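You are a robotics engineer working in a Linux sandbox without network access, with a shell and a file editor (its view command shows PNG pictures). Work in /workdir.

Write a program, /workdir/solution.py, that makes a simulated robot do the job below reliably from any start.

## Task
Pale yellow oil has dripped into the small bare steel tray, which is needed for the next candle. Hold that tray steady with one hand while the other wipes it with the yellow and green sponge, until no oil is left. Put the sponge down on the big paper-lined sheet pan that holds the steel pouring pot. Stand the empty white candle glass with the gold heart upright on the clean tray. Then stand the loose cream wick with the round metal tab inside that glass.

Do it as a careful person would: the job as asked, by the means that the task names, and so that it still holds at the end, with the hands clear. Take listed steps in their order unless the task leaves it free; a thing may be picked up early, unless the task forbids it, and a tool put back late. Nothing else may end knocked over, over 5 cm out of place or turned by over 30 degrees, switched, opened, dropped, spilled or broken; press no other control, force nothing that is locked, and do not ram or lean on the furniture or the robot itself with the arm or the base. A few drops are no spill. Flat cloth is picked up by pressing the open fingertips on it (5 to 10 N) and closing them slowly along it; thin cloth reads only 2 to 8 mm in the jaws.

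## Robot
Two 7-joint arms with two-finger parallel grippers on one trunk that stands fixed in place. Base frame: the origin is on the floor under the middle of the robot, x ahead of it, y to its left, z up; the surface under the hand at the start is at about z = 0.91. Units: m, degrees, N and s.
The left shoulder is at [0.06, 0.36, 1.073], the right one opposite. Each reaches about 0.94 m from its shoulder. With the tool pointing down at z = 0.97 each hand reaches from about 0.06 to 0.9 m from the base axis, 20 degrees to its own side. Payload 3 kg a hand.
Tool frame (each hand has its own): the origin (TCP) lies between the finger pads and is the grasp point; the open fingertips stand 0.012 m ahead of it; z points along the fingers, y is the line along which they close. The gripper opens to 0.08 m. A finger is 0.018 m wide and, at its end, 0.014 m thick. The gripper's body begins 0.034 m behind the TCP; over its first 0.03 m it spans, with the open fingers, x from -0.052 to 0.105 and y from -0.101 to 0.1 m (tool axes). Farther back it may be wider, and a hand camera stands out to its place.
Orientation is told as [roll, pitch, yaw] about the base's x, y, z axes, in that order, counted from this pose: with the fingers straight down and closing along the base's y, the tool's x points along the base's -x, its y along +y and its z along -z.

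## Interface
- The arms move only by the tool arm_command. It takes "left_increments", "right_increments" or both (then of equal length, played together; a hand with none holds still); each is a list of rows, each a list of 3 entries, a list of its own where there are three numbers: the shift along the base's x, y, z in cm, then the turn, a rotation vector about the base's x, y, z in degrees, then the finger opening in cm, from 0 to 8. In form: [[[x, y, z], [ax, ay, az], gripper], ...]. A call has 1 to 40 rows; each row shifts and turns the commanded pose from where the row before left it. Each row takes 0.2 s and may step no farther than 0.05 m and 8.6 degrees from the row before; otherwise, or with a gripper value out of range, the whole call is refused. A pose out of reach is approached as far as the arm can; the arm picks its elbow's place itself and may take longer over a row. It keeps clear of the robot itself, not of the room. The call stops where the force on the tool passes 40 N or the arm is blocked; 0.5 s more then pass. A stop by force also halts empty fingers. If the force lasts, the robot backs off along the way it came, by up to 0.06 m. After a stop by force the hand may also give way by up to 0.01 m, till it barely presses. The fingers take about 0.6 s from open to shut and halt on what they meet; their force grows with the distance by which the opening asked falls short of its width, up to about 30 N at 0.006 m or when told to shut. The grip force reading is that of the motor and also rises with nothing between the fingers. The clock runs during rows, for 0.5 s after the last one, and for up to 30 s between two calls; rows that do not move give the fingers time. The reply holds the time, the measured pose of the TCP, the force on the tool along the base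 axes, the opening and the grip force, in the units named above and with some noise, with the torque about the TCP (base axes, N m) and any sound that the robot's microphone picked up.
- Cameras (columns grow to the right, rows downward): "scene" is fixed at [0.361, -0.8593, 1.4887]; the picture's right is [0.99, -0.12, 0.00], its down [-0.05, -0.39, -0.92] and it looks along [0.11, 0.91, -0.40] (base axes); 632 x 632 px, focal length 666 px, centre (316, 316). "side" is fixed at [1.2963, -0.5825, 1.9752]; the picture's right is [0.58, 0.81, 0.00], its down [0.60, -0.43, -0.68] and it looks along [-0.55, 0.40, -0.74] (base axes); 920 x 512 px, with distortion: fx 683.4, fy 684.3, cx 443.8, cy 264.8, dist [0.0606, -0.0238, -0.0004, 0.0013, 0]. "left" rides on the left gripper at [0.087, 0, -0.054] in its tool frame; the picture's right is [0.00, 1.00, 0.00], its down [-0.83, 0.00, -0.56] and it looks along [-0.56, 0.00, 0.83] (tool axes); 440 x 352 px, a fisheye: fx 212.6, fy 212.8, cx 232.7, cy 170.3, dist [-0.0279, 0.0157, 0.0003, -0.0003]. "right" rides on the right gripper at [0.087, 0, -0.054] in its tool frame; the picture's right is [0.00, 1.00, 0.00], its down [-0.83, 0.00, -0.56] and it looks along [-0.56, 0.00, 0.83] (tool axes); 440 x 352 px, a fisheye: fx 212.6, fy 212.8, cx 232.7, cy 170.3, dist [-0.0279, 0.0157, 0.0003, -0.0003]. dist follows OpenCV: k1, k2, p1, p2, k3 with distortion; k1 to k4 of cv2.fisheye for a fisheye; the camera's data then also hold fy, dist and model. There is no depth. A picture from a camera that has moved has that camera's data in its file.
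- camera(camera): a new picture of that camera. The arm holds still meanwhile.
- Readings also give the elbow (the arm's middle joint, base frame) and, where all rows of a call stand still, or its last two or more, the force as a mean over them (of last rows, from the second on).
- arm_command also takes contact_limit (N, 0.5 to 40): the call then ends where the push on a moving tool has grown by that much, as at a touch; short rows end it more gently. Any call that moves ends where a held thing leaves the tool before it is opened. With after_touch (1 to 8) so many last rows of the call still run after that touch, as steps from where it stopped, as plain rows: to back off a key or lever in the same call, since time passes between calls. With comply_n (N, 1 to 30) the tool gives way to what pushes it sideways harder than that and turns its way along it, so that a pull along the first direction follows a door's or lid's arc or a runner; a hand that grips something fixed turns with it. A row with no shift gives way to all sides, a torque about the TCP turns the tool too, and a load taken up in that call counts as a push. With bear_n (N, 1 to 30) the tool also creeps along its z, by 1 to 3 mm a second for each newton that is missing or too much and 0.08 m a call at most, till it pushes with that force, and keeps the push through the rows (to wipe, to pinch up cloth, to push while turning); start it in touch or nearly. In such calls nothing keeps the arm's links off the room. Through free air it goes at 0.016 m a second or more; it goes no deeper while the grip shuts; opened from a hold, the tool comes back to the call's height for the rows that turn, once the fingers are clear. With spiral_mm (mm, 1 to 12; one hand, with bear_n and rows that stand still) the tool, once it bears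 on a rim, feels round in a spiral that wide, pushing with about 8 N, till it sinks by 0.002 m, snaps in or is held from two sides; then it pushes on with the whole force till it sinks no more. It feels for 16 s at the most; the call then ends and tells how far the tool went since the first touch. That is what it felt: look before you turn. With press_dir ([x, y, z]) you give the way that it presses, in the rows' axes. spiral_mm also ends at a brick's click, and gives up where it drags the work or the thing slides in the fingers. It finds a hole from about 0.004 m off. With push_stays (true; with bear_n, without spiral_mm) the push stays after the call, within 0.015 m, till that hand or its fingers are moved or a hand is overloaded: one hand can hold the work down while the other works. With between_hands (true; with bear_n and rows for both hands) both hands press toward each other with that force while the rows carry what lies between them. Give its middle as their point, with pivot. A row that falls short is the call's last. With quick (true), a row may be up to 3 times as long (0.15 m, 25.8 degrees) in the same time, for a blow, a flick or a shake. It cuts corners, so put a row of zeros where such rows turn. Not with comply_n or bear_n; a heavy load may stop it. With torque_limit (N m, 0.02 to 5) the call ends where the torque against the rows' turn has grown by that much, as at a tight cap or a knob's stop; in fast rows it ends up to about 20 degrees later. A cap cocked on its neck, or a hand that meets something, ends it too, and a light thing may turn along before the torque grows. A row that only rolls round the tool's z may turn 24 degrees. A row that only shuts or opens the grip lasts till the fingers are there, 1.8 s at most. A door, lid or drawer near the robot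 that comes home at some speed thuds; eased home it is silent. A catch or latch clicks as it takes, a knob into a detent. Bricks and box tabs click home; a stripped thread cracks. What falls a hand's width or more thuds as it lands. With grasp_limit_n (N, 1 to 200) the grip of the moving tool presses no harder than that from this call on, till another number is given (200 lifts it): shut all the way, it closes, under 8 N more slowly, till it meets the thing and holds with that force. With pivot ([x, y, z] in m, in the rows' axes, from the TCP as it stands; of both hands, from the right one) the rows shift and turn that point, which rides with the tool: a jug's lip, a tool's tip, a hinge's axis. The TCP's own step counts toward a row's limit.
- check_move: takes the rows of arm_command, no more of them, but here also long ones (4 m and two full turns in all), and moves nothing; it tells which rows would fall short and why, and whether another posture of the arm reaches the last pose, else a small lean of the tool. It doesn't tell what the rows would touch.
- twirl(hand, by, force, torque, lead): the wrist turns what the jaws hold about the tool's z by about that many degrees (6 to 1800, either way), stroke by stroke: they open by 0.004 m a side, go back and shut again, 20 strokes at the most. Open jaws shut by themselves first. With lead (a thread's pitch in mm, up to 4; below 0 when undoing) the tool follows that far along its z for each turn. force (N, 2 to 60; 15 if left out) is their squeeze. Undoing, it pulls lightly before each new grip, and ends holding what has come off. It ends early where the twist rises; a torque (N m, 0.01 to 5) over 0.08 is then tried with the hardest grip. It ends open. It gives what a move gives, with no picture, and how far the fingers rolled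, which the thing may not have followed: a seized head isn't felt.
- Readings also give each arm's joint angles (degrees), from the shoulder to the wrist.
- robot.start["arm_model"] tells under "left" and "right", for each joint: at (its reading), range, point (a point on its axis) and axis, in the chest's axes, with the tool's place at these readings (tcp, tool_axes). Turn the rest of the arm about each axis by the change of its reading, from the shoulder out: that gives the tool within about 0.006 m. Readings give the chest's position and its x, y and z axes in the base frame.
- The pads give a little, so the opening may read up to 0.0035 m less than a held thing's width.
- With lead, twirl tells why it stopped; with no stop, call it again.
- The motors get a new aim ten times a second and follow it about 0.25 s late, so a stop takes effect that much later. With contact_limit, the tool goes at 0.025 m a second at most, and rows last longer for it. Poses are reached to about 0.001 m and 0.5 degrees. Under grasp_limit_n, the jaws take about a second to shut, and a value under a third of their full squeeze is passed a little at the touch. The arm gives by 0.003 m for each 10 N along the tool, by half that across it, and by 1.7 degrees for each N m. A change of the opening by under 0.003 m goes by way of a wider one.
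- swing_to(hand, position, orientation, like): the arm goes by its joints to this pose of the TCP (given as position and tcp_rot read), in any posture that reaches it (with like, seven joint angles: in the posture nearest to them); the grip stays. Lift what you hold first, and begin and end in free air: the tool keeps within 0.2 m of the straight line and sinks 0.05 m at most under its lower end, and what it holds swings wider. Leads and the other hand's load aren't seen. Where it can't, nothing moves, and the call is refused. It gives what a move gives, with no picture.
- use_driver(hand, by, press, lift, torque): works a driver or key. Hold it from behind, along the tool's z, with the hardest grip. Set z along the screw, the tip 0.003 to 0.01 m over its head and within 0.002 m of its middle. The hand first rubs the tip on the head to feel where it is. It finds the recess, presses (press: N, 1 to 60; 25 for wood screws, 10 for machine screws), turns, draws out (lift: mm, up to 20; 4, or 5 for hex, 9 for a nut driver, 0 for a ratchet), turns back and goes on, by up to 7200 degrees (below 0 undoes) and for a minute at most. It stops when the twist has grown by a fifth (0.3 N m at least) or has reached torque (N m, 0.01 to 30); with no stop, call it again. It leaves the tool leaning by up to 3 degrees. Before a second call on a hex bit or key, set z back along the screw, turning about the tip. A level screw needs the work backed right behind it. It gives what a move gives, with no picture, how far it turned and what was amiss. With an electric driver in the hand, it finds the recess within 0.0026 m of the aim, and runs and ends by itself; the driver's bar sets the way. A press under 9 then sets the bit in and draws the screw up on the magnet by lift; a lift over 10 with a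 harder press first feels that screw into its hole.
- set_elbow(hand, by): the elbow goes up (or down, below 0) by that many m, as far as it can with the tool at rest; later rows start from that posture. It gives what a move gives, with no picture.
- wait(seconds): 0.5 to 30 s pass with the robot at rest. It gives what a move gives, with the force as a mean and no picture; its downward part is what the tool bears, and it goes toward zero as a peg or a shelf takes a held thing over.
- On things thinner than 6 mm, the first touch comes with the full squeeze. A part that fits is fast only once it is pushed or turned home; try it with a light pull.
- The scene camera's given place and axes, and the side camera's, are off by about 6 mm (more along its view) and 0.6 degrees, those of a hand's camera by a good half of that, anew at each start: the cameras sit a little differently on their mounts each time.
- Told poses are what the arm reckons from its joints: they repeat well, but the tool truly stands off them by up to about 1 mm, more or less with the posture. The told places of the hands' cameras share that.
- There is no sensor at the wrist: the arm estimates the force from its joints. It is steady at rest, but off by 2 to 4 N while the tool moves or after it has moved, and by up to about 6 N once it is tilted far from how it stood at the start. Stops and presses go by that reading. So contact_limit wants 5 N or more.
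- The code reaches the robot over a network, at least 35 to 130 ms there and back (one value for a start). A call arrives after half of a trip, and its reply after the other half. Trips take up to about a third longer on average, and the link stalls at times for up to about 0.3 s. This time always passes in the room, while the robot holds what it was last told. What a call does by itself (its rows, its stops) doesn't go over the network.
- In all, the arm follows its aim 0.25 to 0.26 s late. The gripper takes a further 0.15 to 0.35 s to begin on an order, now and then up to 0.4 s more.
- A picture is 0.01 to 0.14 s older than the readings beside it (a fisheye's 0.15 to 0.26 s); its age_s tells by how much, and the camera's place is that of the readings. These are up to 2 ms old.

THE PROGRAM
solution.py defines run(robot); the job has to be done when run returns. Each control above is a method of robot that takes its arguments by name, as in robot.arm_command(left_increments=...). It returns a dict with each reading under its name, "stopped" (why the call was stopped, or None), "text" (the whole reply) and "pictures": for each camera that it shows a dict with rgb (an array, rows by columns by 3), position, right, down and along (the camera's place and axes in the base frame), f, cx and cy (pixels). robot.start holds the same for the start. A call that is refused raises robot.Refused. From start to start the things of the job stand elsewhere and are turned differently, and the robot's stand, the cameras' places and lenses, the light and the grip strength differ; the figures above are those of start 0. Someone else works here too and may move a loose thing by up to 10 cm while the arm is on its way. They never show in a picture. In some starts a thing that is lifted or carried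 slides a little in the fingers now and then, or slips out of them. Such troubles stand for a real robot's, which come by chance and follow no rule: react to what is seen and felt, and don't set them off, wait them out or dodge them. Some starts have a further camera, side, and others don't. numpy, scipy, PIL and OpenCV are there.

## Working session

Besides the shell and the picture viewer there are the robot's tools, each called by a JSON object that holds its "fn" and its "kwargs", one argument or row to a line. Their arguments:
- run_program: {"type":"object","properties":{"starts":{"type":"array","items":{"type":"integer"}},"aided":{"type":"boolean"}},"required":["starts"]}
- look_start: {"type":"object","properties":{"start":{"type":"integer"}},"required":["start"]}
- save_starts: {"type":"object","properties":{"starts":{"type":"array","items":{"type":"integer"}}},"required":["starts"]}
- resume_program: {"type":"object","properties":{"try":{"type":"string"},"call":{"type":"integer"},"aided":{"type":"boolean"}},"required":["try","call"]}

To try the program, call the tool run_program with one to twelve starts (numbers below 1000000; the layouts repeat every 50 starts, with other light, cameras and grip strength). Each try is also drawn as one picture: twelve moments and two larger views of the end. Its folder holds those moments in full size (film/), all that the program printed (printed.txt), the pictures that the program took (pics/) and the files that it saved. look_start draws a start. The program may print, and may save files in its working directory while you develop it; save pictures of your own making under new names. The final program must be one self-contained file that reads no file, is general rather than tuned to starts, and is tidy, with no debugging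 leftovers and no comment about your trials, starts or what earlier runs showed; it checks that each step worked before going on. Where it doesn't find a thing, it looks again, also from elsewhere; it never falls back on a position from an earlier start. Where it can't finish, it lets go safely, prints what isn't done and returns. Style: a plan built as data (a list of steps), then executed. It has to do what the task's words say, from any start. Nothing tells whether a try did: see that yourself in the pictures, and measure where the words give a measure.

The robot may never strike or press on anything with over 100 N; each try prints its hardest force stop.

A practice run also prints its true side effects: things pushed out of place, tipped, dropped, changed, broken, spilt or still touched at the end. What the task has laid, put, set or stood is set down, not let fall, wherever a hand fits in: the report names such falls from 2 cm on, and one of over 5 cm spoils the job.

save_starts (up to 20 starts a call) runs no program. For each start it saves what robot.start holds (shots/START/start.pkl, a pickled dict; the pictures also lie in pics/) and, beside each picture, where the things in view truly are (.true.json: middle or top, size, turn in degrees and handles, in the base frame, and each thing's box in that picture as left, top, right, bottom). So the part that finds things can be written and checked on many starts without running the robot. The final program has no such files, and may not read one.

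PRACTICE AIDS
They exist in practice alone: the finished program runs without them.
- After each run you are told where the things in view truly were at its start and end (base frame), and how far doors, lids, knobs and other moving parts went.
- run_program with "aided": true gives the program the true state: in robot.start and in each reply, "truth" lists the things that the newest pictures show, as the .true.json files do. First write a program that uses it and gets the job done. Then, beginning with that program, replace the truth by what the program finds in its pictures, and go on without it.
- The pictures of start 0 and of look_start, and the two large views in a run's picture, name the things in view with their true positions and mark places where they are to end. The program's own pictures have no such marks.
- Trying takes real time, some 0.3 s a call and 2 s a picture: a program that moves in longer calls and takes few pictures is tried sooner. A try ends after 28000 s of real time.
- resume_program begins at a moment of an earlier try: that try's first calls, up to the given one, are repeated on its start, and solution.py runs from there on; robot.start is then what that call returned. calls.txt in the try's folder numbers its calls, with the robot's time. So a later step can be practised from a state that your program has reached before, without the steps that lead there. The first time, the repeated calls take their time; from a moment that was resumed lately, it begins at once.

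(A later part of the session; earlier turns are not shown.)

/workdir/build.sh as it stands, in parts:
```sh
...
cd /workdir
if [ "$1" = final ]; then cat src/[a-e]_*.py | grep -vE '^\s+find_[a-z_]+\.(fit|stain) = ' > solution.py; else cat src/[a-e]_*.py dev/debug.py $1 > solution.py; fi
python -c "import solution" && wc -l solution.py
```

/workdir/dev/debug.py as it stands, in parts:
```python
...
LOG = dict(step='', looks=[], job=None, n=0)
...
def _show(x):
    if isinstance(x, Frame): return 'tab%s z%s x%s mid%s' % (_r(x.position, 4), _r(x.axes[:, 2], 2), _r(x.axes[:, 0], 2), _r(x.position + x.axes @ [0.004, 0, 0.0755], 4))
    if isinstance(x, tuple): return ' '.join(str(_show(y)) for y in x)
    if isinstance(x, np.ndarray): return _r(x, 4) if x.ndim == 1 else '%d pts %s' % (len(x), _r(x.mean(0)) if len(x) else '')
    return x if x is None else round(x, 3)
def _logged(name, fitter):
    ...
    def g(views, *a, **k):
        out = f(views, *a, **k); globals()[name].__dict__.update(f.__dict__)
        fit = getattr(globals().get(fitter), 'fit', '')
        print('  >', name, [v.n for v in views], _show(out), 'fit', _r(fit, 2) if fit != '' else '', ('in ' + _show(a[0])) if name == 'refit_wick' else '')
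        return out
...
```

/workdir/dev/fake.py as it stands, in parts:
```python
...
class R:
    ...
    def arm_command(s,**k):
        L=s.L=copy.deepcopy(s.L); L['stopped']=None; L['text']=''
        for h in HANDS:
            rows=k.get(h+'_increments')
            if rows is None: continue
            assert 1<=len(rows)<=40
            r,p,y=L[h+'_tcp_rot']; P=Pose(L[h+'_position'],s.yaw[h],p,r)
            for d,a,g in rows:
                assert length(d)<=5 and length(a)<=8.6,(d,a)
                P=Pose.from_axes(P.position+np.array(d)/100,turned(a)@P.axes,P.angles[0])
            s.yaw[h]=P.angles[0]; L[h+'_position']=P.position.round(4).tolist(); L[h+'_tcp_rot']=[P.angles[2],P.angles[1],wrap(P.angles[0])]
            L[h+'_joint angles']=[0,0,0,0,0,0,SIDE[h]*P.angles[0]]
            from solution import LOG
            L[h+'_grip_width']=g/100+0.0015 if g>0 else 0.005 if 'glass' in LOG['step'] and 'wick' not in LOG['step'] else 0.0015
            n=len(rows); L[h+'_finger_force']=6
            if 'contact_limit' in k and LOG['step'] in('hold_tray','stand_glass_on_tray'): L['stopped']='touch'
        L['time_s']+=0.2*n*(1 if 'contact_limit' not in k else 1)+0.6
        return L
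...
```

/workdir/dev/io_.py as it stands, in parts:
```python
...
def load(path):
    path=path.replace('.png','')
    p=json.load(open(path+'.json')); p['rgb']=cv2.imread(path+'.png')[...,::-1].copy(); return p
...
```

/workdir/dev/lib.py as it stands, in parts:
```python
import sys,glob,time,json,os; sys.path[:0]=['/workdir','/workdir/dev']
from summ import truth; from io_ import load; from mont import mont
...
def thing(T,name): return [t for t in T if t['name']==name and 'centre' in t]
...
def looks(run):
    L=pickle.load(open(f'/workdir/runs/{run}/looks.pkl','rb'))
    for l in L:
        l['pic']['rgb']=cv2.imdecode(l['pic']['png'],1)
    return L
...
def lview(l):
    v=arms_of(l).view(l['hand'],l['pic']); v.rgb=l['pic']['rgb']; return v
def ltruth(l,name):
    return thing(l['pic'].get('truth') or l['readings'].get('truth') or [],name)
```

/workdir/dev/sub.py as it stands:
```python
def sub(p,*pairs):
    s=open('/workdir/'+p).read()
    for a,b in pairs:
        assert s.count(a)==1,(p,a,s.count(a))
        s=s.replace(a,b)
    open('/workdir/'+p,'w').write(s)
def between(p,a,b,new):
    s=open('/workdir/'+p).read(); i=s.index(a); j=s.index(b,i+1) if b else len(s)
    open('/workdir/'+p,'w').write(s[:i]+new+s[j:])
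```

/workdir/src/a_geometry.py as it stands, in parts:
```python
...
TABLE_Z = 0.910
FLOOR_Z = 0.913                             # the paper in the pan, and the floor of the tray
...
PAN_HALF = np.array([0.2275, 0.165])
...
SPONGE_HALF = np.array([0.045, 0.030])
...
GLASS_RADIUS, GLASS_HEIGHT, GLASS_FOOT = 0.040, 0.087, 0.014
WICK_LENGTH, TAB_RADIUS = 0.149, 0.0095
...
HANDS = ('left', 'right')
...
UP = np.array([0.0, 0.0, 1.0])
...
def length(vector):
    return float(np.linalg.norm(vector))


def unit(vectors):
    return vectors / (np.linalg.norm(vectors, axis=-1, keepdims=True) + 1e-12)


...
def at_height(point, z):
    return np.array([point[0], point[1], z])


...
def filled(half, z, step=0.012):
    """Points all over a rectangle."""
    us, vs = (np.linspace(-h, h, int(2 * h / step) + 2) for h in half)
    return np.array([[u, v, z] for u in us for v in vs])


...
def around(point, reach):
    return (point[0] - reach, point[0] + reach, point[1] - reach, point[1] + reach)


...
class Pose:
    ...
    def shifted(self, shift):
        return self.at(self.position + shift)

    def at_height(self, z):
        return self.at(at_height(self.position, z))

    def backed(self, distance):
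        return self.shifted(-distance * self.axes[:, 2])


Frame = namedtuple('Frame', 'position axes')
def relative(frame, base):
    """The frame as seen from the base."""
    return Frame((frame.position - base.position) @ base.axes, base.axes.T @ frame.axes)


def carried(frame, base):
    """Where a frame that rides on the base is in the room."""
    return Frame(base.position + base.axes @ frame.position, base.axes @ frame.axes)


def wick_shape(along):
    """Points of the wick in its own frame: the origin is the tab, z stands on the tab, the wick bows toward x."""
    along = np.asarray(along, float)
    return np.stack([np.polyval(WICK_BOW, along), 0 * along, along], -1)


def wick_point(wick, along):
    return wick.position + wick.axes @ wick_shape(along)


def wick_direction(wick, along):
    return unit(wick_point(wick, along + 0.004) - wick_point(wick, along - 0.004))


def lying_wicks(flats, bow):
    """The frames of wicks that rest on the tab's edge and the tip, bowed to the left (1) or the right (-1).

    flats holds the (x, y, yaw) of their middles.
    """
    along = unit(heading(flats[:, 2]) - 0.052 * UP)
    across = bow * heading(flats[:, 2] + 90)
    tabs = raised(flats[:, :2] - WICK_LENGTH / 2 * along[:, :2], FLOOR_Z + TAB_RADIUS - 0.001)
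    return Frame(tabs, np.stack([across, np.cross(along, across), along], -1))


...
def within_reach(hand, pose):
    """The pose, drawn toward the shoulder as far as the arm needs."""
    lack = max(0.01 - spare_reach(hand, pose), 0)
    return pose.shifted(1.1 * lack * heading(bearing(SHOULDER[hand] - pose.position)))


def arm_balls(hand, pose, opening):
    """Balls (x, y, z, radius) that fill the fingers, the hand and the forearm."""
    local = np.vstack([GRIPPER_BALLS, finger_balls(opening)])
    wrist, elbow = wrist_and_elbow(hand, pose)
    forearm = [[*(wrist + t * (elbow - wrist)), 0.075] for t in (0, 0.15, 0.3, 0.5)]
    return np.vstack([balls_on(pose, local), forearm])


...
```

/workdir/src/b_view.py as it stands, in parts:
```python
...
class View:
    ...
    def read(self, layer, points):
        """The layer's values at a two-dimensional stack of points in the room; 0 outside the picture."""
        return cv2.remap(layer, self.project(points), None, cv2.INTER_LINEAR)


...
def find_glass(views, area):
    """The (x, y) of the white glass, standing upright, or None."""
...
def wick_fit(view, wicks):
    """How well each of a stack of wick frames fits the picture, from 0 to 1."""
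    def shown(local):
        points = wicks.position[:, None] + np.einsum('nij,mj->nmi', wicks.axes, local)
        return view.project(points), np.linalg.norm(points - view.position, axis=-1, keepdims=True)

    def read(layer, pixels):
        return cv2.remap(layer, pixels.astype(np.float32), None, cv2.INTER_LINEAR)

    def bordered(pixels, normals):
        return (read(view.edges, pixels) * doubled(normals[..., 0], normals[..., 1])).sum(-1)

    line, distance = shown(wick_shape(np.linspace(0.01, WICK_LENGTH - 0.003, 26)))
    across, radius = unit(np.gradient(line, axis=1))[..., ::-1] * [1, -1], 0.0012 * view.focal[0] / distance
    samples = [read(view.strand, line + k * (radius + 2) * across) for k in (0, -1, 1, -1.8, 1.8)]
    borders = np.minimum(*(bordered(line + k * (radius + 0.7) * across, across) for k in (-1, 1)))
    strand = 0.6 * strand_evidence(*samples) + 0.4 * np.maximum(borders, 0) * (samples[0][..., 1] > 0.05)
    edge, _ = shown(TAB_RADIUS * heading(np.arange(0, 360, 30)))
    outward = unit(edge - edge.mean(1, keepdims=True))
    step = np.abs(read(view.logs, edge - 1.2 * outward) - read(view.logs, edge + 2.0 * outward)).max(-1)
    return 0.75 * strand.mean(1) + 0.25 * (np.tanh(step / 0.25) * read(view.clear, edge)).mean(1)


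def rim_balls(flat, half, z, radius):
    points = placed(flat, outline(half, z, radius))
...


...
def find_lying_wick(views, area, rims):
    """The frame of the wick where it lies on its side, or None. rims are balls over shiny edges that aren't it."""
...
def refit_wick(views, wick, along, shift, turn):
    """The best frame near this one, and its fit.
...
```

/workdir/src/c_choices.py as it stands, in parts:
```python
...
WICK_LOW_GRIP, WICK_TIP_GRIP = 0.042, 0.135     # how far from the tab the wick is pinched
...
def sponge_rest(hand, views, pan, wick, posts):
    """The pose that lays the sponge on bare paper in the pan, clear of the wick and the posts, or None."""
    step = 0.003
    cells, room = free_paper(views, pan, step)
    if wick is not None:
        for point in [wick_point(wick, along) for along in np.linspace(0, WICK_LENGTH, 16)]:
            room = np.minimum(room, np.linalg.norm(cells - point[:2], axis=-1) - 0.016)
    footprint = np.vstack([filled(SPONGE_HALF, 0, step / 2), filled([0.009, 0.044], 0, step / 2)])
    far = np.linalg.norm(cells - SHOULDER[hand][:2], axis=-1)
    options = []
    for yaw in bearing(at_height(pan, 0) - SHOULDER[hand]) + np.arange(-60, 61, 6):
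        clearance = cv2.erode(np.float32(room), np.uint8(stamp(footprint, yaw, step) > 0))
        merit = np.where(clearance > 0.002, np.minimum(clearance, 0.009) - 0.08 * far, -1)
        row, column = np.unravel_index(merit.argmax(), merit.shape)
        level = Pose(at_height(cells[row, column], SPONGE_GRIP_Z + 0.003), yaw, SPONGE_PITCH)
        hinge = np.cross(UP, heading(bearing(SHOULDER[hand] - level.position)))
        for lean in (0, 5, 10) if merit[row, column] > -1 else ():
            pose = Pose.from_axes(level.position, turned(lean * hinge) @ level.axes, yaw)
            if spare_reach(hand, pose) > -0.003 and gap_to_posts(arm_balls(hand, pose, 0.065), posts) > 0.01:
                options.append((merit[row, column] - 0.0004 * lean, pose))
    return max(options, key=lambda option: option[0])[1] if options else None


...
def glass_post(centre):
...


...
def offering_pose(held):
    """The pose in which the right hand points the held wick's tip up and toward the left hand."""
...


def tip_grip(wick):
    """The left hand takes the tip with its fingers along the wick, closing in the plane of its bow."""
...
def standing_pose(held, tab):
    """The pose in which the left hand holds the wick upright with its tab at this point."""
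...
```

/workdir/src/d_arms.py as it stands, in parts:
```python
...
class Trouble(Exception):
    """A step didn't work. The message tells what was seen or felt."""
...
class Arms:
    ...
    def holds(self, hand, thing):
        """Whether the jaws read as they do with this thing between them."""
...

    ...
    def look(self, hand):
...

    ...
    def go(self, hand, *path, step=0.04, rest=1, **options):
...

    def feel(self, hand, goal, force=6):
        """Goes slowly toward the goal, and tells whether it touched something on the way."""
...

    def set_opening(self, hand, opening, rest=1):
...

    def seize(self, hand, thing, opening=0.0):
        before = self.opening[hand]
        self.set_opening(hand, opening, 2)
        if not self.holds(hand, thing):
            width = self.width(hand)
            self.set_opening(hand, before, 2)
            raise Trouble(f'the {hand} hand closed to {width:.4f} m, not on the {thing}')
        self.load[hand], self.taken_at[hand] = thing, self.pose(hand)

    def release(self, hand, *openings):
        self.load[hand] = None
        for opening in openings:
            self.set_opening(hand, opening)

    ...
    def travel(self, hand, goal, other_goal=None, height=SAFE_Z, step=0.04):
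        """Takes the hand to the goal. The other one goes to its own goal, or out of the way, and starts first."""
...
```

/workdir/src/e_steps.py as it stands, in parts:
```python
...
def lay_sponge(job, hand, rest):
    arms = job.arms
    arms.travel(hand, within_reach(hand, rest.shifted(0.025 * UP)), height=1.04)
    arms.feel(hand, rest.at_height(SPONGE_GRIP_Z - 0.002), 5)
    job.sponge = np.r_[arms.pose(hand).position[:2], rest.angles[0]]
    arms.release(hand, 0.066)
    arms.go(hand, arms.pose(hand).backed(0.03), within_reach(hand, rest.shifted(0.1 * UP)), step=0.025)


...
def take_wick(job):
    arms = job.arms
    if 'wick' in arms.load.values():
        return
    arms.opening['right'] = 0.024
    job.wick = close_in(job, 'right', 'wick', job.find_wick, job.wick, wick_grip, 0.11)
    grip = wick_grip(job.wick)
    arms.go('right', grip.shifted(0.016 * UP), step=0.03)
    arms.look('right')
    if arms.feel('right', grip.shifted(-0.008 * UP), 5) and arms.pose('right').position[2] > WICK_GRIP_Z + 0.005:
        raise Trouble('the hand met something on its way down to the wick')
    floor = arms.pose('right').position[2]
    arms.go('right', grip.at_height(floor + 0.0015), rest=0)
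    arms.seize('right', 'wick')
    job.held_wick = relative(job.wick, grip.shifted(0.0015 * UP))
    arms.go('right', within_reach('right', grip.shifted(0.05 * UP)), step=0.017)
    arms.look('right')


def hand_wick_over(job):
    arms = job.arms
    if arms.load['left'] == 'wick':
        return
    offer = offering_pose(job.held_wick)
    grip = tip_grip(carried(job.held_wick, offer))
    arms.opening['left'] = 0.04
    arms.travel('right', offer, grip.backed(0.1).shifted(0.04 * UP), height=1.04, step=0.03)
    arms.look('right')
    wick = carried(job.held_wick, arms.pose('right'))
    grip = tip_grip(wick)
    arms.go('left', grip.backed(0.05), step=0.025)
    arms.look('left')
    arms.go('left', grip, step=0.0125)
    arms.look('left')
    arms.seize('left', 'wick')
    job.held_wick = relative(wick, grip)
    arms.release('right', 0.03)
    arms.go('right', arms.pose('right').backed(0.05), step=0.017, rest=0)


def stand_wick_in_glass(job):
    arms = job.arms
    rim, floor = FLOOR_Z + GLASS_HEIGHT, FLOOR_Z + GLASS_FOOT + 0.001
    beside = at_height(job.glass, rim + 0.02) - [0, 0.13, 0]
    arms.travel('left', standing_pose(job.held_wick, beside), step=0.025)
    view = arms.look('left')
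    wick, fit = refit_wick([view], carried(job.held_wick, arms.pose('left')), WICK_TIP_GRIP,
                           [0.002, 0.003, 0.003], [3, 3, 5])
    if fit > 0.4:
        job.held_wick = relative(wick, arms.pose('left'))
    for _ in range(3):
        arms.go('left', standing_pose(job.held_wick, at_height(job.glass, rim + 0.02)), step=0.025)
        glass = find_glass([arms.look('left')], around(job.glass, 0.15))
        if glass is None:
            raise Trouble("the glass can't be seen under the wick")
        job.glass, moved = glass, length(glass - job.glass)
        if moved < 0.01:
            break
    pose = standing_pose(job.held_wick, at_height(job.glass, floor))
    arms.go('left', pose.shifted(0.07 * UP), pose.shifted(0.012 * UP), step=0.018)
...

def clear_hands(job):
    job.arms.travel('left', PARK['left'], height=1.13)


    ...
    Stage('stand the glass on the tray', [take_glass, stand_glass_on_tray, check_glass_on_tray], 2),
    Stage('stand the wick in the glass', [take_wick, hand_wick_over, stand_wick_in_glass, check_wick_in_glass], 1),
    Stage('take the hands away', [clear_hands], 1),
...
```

```bash
cd /workdir; python - <<'EOF'
import sys; sys.path.insert(0,'/workdir/dev')
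from sub import *
sub('src/b_view.py',
("line, distance = shown(wick_shape(np.linspace(0.01, WICK_LENGTH - 0.003, 26)))","line, distance = shown(wick_shape(np.r_[np.linspace(0.01, WICK_LENGTH - 0.003, 26), WICK_LENGTH + 0.005]))"),
("    return 0.75 * strand.mean(1) + 0.25 * (np.tanh(step / 0.25) * read(view.clear, edge)).mean(1)",
 """    tab = (np.tanh(step / 0.25) * read(view.clear, edge)).mean(1)
    return 0.75 * strand[:, :-1].mean(1) + 0.25 * tab - 0.06 * strand[:, -1]       # the last point is past the tip"""))
between('src/a_geometry.py','def wick_direction','def lying_wicks','''def wick_direction(wick, along):
    """The direction, toward the tip, of the nearly straight half of the wick that holds this point."""
    start, end = (0.01, 0.066) if along < WICK_LENGTH / 2 else (0.086, WICK_LENGTH)
    return unit(wick_point(wick, end) - wick_point(wick, start))


def lean_of(wick):
    return math.degrees(math.acos(min(wick.axes[2, 2], 1)))


''')
sub('src/c_choices.py',
("room = np.minimum(room, np.linalg.norm(cells - point[:2], axis=-1) - 0.016)","room = np.minimum(room, np.linalg.norm(cells - point[:2], axis=-1) - 0.028)"),
("footprint = np.vstack([filled(SPONGE_HALF, 0, step / 2), filled([0.009, 0.044], 0, step / 2)])","footprint = np.vstack([filled(SPONGE_HALF, 0, step / 2), filled([0.009, 0.036], 0, step / 2)])"),
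("arm_balls(hand, pose, 0.065)","arm_balls(hand, pose, 0.074)"))
between('src/d_arms.py','    def seize','    def release','''    def closes_on(self, hand, thing, opening=0.0):
        """Closes the jaws and tells whether they have the thing. If not, they open again."""
        before = self.opening[hand]
        self.set_opening(hand, opening, 2)
        if not self.holds(hand, thing):
            self.set_opening(hand, before, 2)
            return False
        self.load[hand], self.taken_at[hand] = thing, self.pose(hand)
        return True

    def seize(self, hand, thing, opening=0.0):
        if not self.closes_on(hand, thing, opening):
            raise Trouble(f"the {hand} hand didn't close on the {thing}")

''')
sub('src/e_steps.py',
("""    arms.release(hand, 0.066)
    arms.go(hand, arms.pose(hand).backed(0.03), within_reach(hand, rest.shifted(0.1 * UP)), step=0.025)
""","""    arms.release(hand, 0.049, 0.057, 0.074)
    arms.go(hand, arms.pose(hand).backed(0.03), within_reach(hand, rest.shifted(0.1 * UP)), step=0.018)
"""),
("""    arms.go('right', grip.shifted(0.016 * UP), step=0.03)
    arms.look('right')
""","""    arms.go('right', grip.shifted(0.016 * UP), step=0.03, rest=0)
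"""),
("""step=0.017)
    arms.look('right')
""","""step=0.017, rest=0)
"""))
between('src/e_steps.py','def hand_wick_over','def clear_hands','''def hand_wick_over(job):
    """The left hand looks at the offered wick from two sides, then takes it by the tip."""
    arms = job.arms
    if arms.load['left'] == 'wick':
        return
    offer = offering_pose(job.held_wick)
    ready = tip_grip(carried(job.held_wick, offer)).backed(0.05)
    aside = 0.05 * ready.axes[:, 1]
    arms.opening['left'] = 0.04
    arms.travel('right', offer, ready.backed(0.05).shifted(0.03 * UP), height=1.04, step=0.03)
    views = []
    for pose in (ready.shifted(aside), ready.shifted(-aside)):
        arms.go('left', pose, step=0.035)
        views.append(arms.look('left'))
    wick = carried(job.held_wick, arms.pose('right'))
    seen_wick, fit = refit_wick(views, wick, WICK_LOW_GRIP, [0.002, 0.003, 0.004], [7, 2, 6])
    if fit > 0.3 and length(wick_point(seen_wick, WICK_TIP_GRIP) - wick_point(wick, WICK_TIP_GRIP)) > 0.006:
        wick = seen_wick
    for miss in (0, 0.011, -0.011):
        grip = tip_grip(wick).shifted(miss * wick.axes[:, 1])
        arms.go('left', grip.backed(0.04), grip, step=0.016)
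        if arms.closes_on('left', 'wick'):
            break
    else:
        raise Trouble("the left hand didn't get hold of the wick's tip")
    job.held_wick = relative(wick, tip_grip(wick))
    arms.release('right', 0.03)
    arms.go('right', arms.pose('right').backed(0.05), step=0.017, rest=0)


def hang_wick(job, height):
    """Hangs the wick with its tab at this height over the glass's middle, and corrects what the picture shows."""
    arms = job.arms
    for _ in range(4):
        arms.go('left', standing_pose(job.held_wick, at_height(job.glass, height)), step=0.018)
        view, hand = arms.look('left'), arms.pose('left')
        expected = carried(job.held_wick, hand)
        wick, fit = refit_wick([view], expected, WICK_TIP_GRIP, [0.003, 0.003, 0.003], [5, 3, 5])
        if fit > 0.35:
            tab = wick_point(expected, WICK_TIP_GRIP) - wick.axes @ wick_shape(WICK_TIP_GRIP)
            job.held_wick = relative(Frame(tab, wick.axes), hand)
        glass = find_glass([view], around(job.glass, 0.14))
        if glass is None:
            raise Trouble("the glass can't be seen under the wick")
        job.glass, moved = glass, length(glass - job.glass)
        if moved < 0.012 and lean_of(carried(job.held_wick, hand)) < 3:
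            return


def stand_wick_in_glass(job):
    arms = job.arms
    above, floor = FLOOR_Z + GLASS_HEIGHT + 0.025, FLOOR_Z + GLASS_FOOT + 0.001
    arms.travel('left', standing_pose(job.held_wick, at_height(job.glass, above) - [0, 0.08, 0]), step=0.025)
    hang_wick(job, above)
    hang_wick(job, floor + 0.018)
    pose = standing_pose(job.held_wick, at_height(job.glass, floor))
    if not arms.feel('left', pose.shifted(-0.012 * UP), 5):
        raise Trouble("the wick's tab didn't meet the glass's floor")
    arms.go('left', arms.pose('left').shifted(0.001 * UP), rest=0)
    wick = carried(job.held_wick, arms.pose('left'))
    job.wick = Frame(at_height(wick.position, floor), wick.axes)
    arms.release('left', 0.005, 0.012, 0.045)
    arms.go('left', arms.pose('left').backed(0.05), step=0.015, rest=4)


def check_wick_in_glass(job):
    wick, fit = refit_wick([job.arms.look('left')], job.wick, 0, [0.004, 0.004, 0.003], [4, 4, 10])
    if fit < 0.35 or lean_of(wick) > 12:
        raise Trouble("the wick isn't seen standing in the glass")


''')
sub('src/e_steps.py',("check_wick_in_glass], 1)","check_wick_in_glass], 2)"))
sub('dev/debug.py',("('in ' + _show(a[0])) if name == 'refit_wick' else '')","('in ' + _show(a[0]) + ' T' + str([(t['centre'], t['tilt']) for t in LOG['looks'][-1]['readings'].get('truth') or [] if t['name'] == 'tabbed wick'])) if name == 'refit_wick' else '')"))
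EOF
./build.sh && sed -i "s/in('hold_tray','stand_glass_on_tray')/in('hold_tray','stand_glass_on_tray','stand_wick_in_glass')/" dev/fake.py && python dev/fake.py 0 | tail -3 | cut -c1-130; python - <<'EOF'
import sys; sys.path.insert(0,'/workdir/dev')
from lib import *
for run in ('014_start7','014_start0','014_start9','013_start3','013_start2'):
    L=looks(run); J=L[4]['job']; v=lview(L[3]); rims=np.vstack([rim_balls(J['pan'], PAN_HALF - 0.011, TABLE_Z + 0.017, 0.02)])
    w=find_lying_wick([v],around(J['pan'],0.26),rims); t=ltruth(L[3],'tabbed wick')[0]['centre']
    print(run,find_lying_wick.fit,[(h,None if r is None else ((r.position[:2]-t[:2]+[0.749,-0.077]).round(3),r.angles.round())) for h in HANDS for r in [sponge_rest(h,[v],J['pan'],w,[glass_post(J['glass'])])]])
EOF
```

```text
1310 solution.py
    128.4 l n18 [0.38, 0.5, 1.22] [-45.0, 0.0, 0.0] e0.0 F [0.0, 0.0, 0.0] w 0.0465 6 q [0, 0, 0, 0, 0, 0, -45]   
Done.
END t 128.4
014_start7 [0.81, 0.81, 0.81, 0.56, 0.55, 0.45] [('left', (array([ 0.648, -0.142]), array([  2., -18.,  -0.]))), ('right', (array([ 0.648, -0.142]), array([  0., -18.,  -0.])))]
014_start0 [0.85, 0.85, 0.56, 0.53, 0.47, 0.46] [('left', (array([ 0.649, -0.142]), array([ -3., -18.,   0.]))), ('right', (array([ 0.649, -0.145]), array([ -1., -18.,  -0.])))]
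014_start9 [0.7, 0.69, 0.45, 0.41, 0.38, 0.37] [('left', (array([ 0.642, -0.145]), array([  0., -18.,   0.]))), ('right', (array([ 0.645, -0.142]), array([ -4., -18.,   0.])))]
013_start3 [0.71, 0.46, 0.42, 0.39, 0.39, 0.37] [('left', (array([ 0.647, -0.147]), array([ -1., -18.,   0.]))), ('right', (array([ 0.647, -0.144]), array([ -2., -18.,   0.])))]
013_start2 [0.84, 0.84, 0.83, 0.56, 0.52, 0.48] [('left', (array([ 0.648, -0.147]), array([  0., -18.,   0.]))), ('right', (array([ 0.648, -0.147]), array([  1., -18.,  -0.])))]
```

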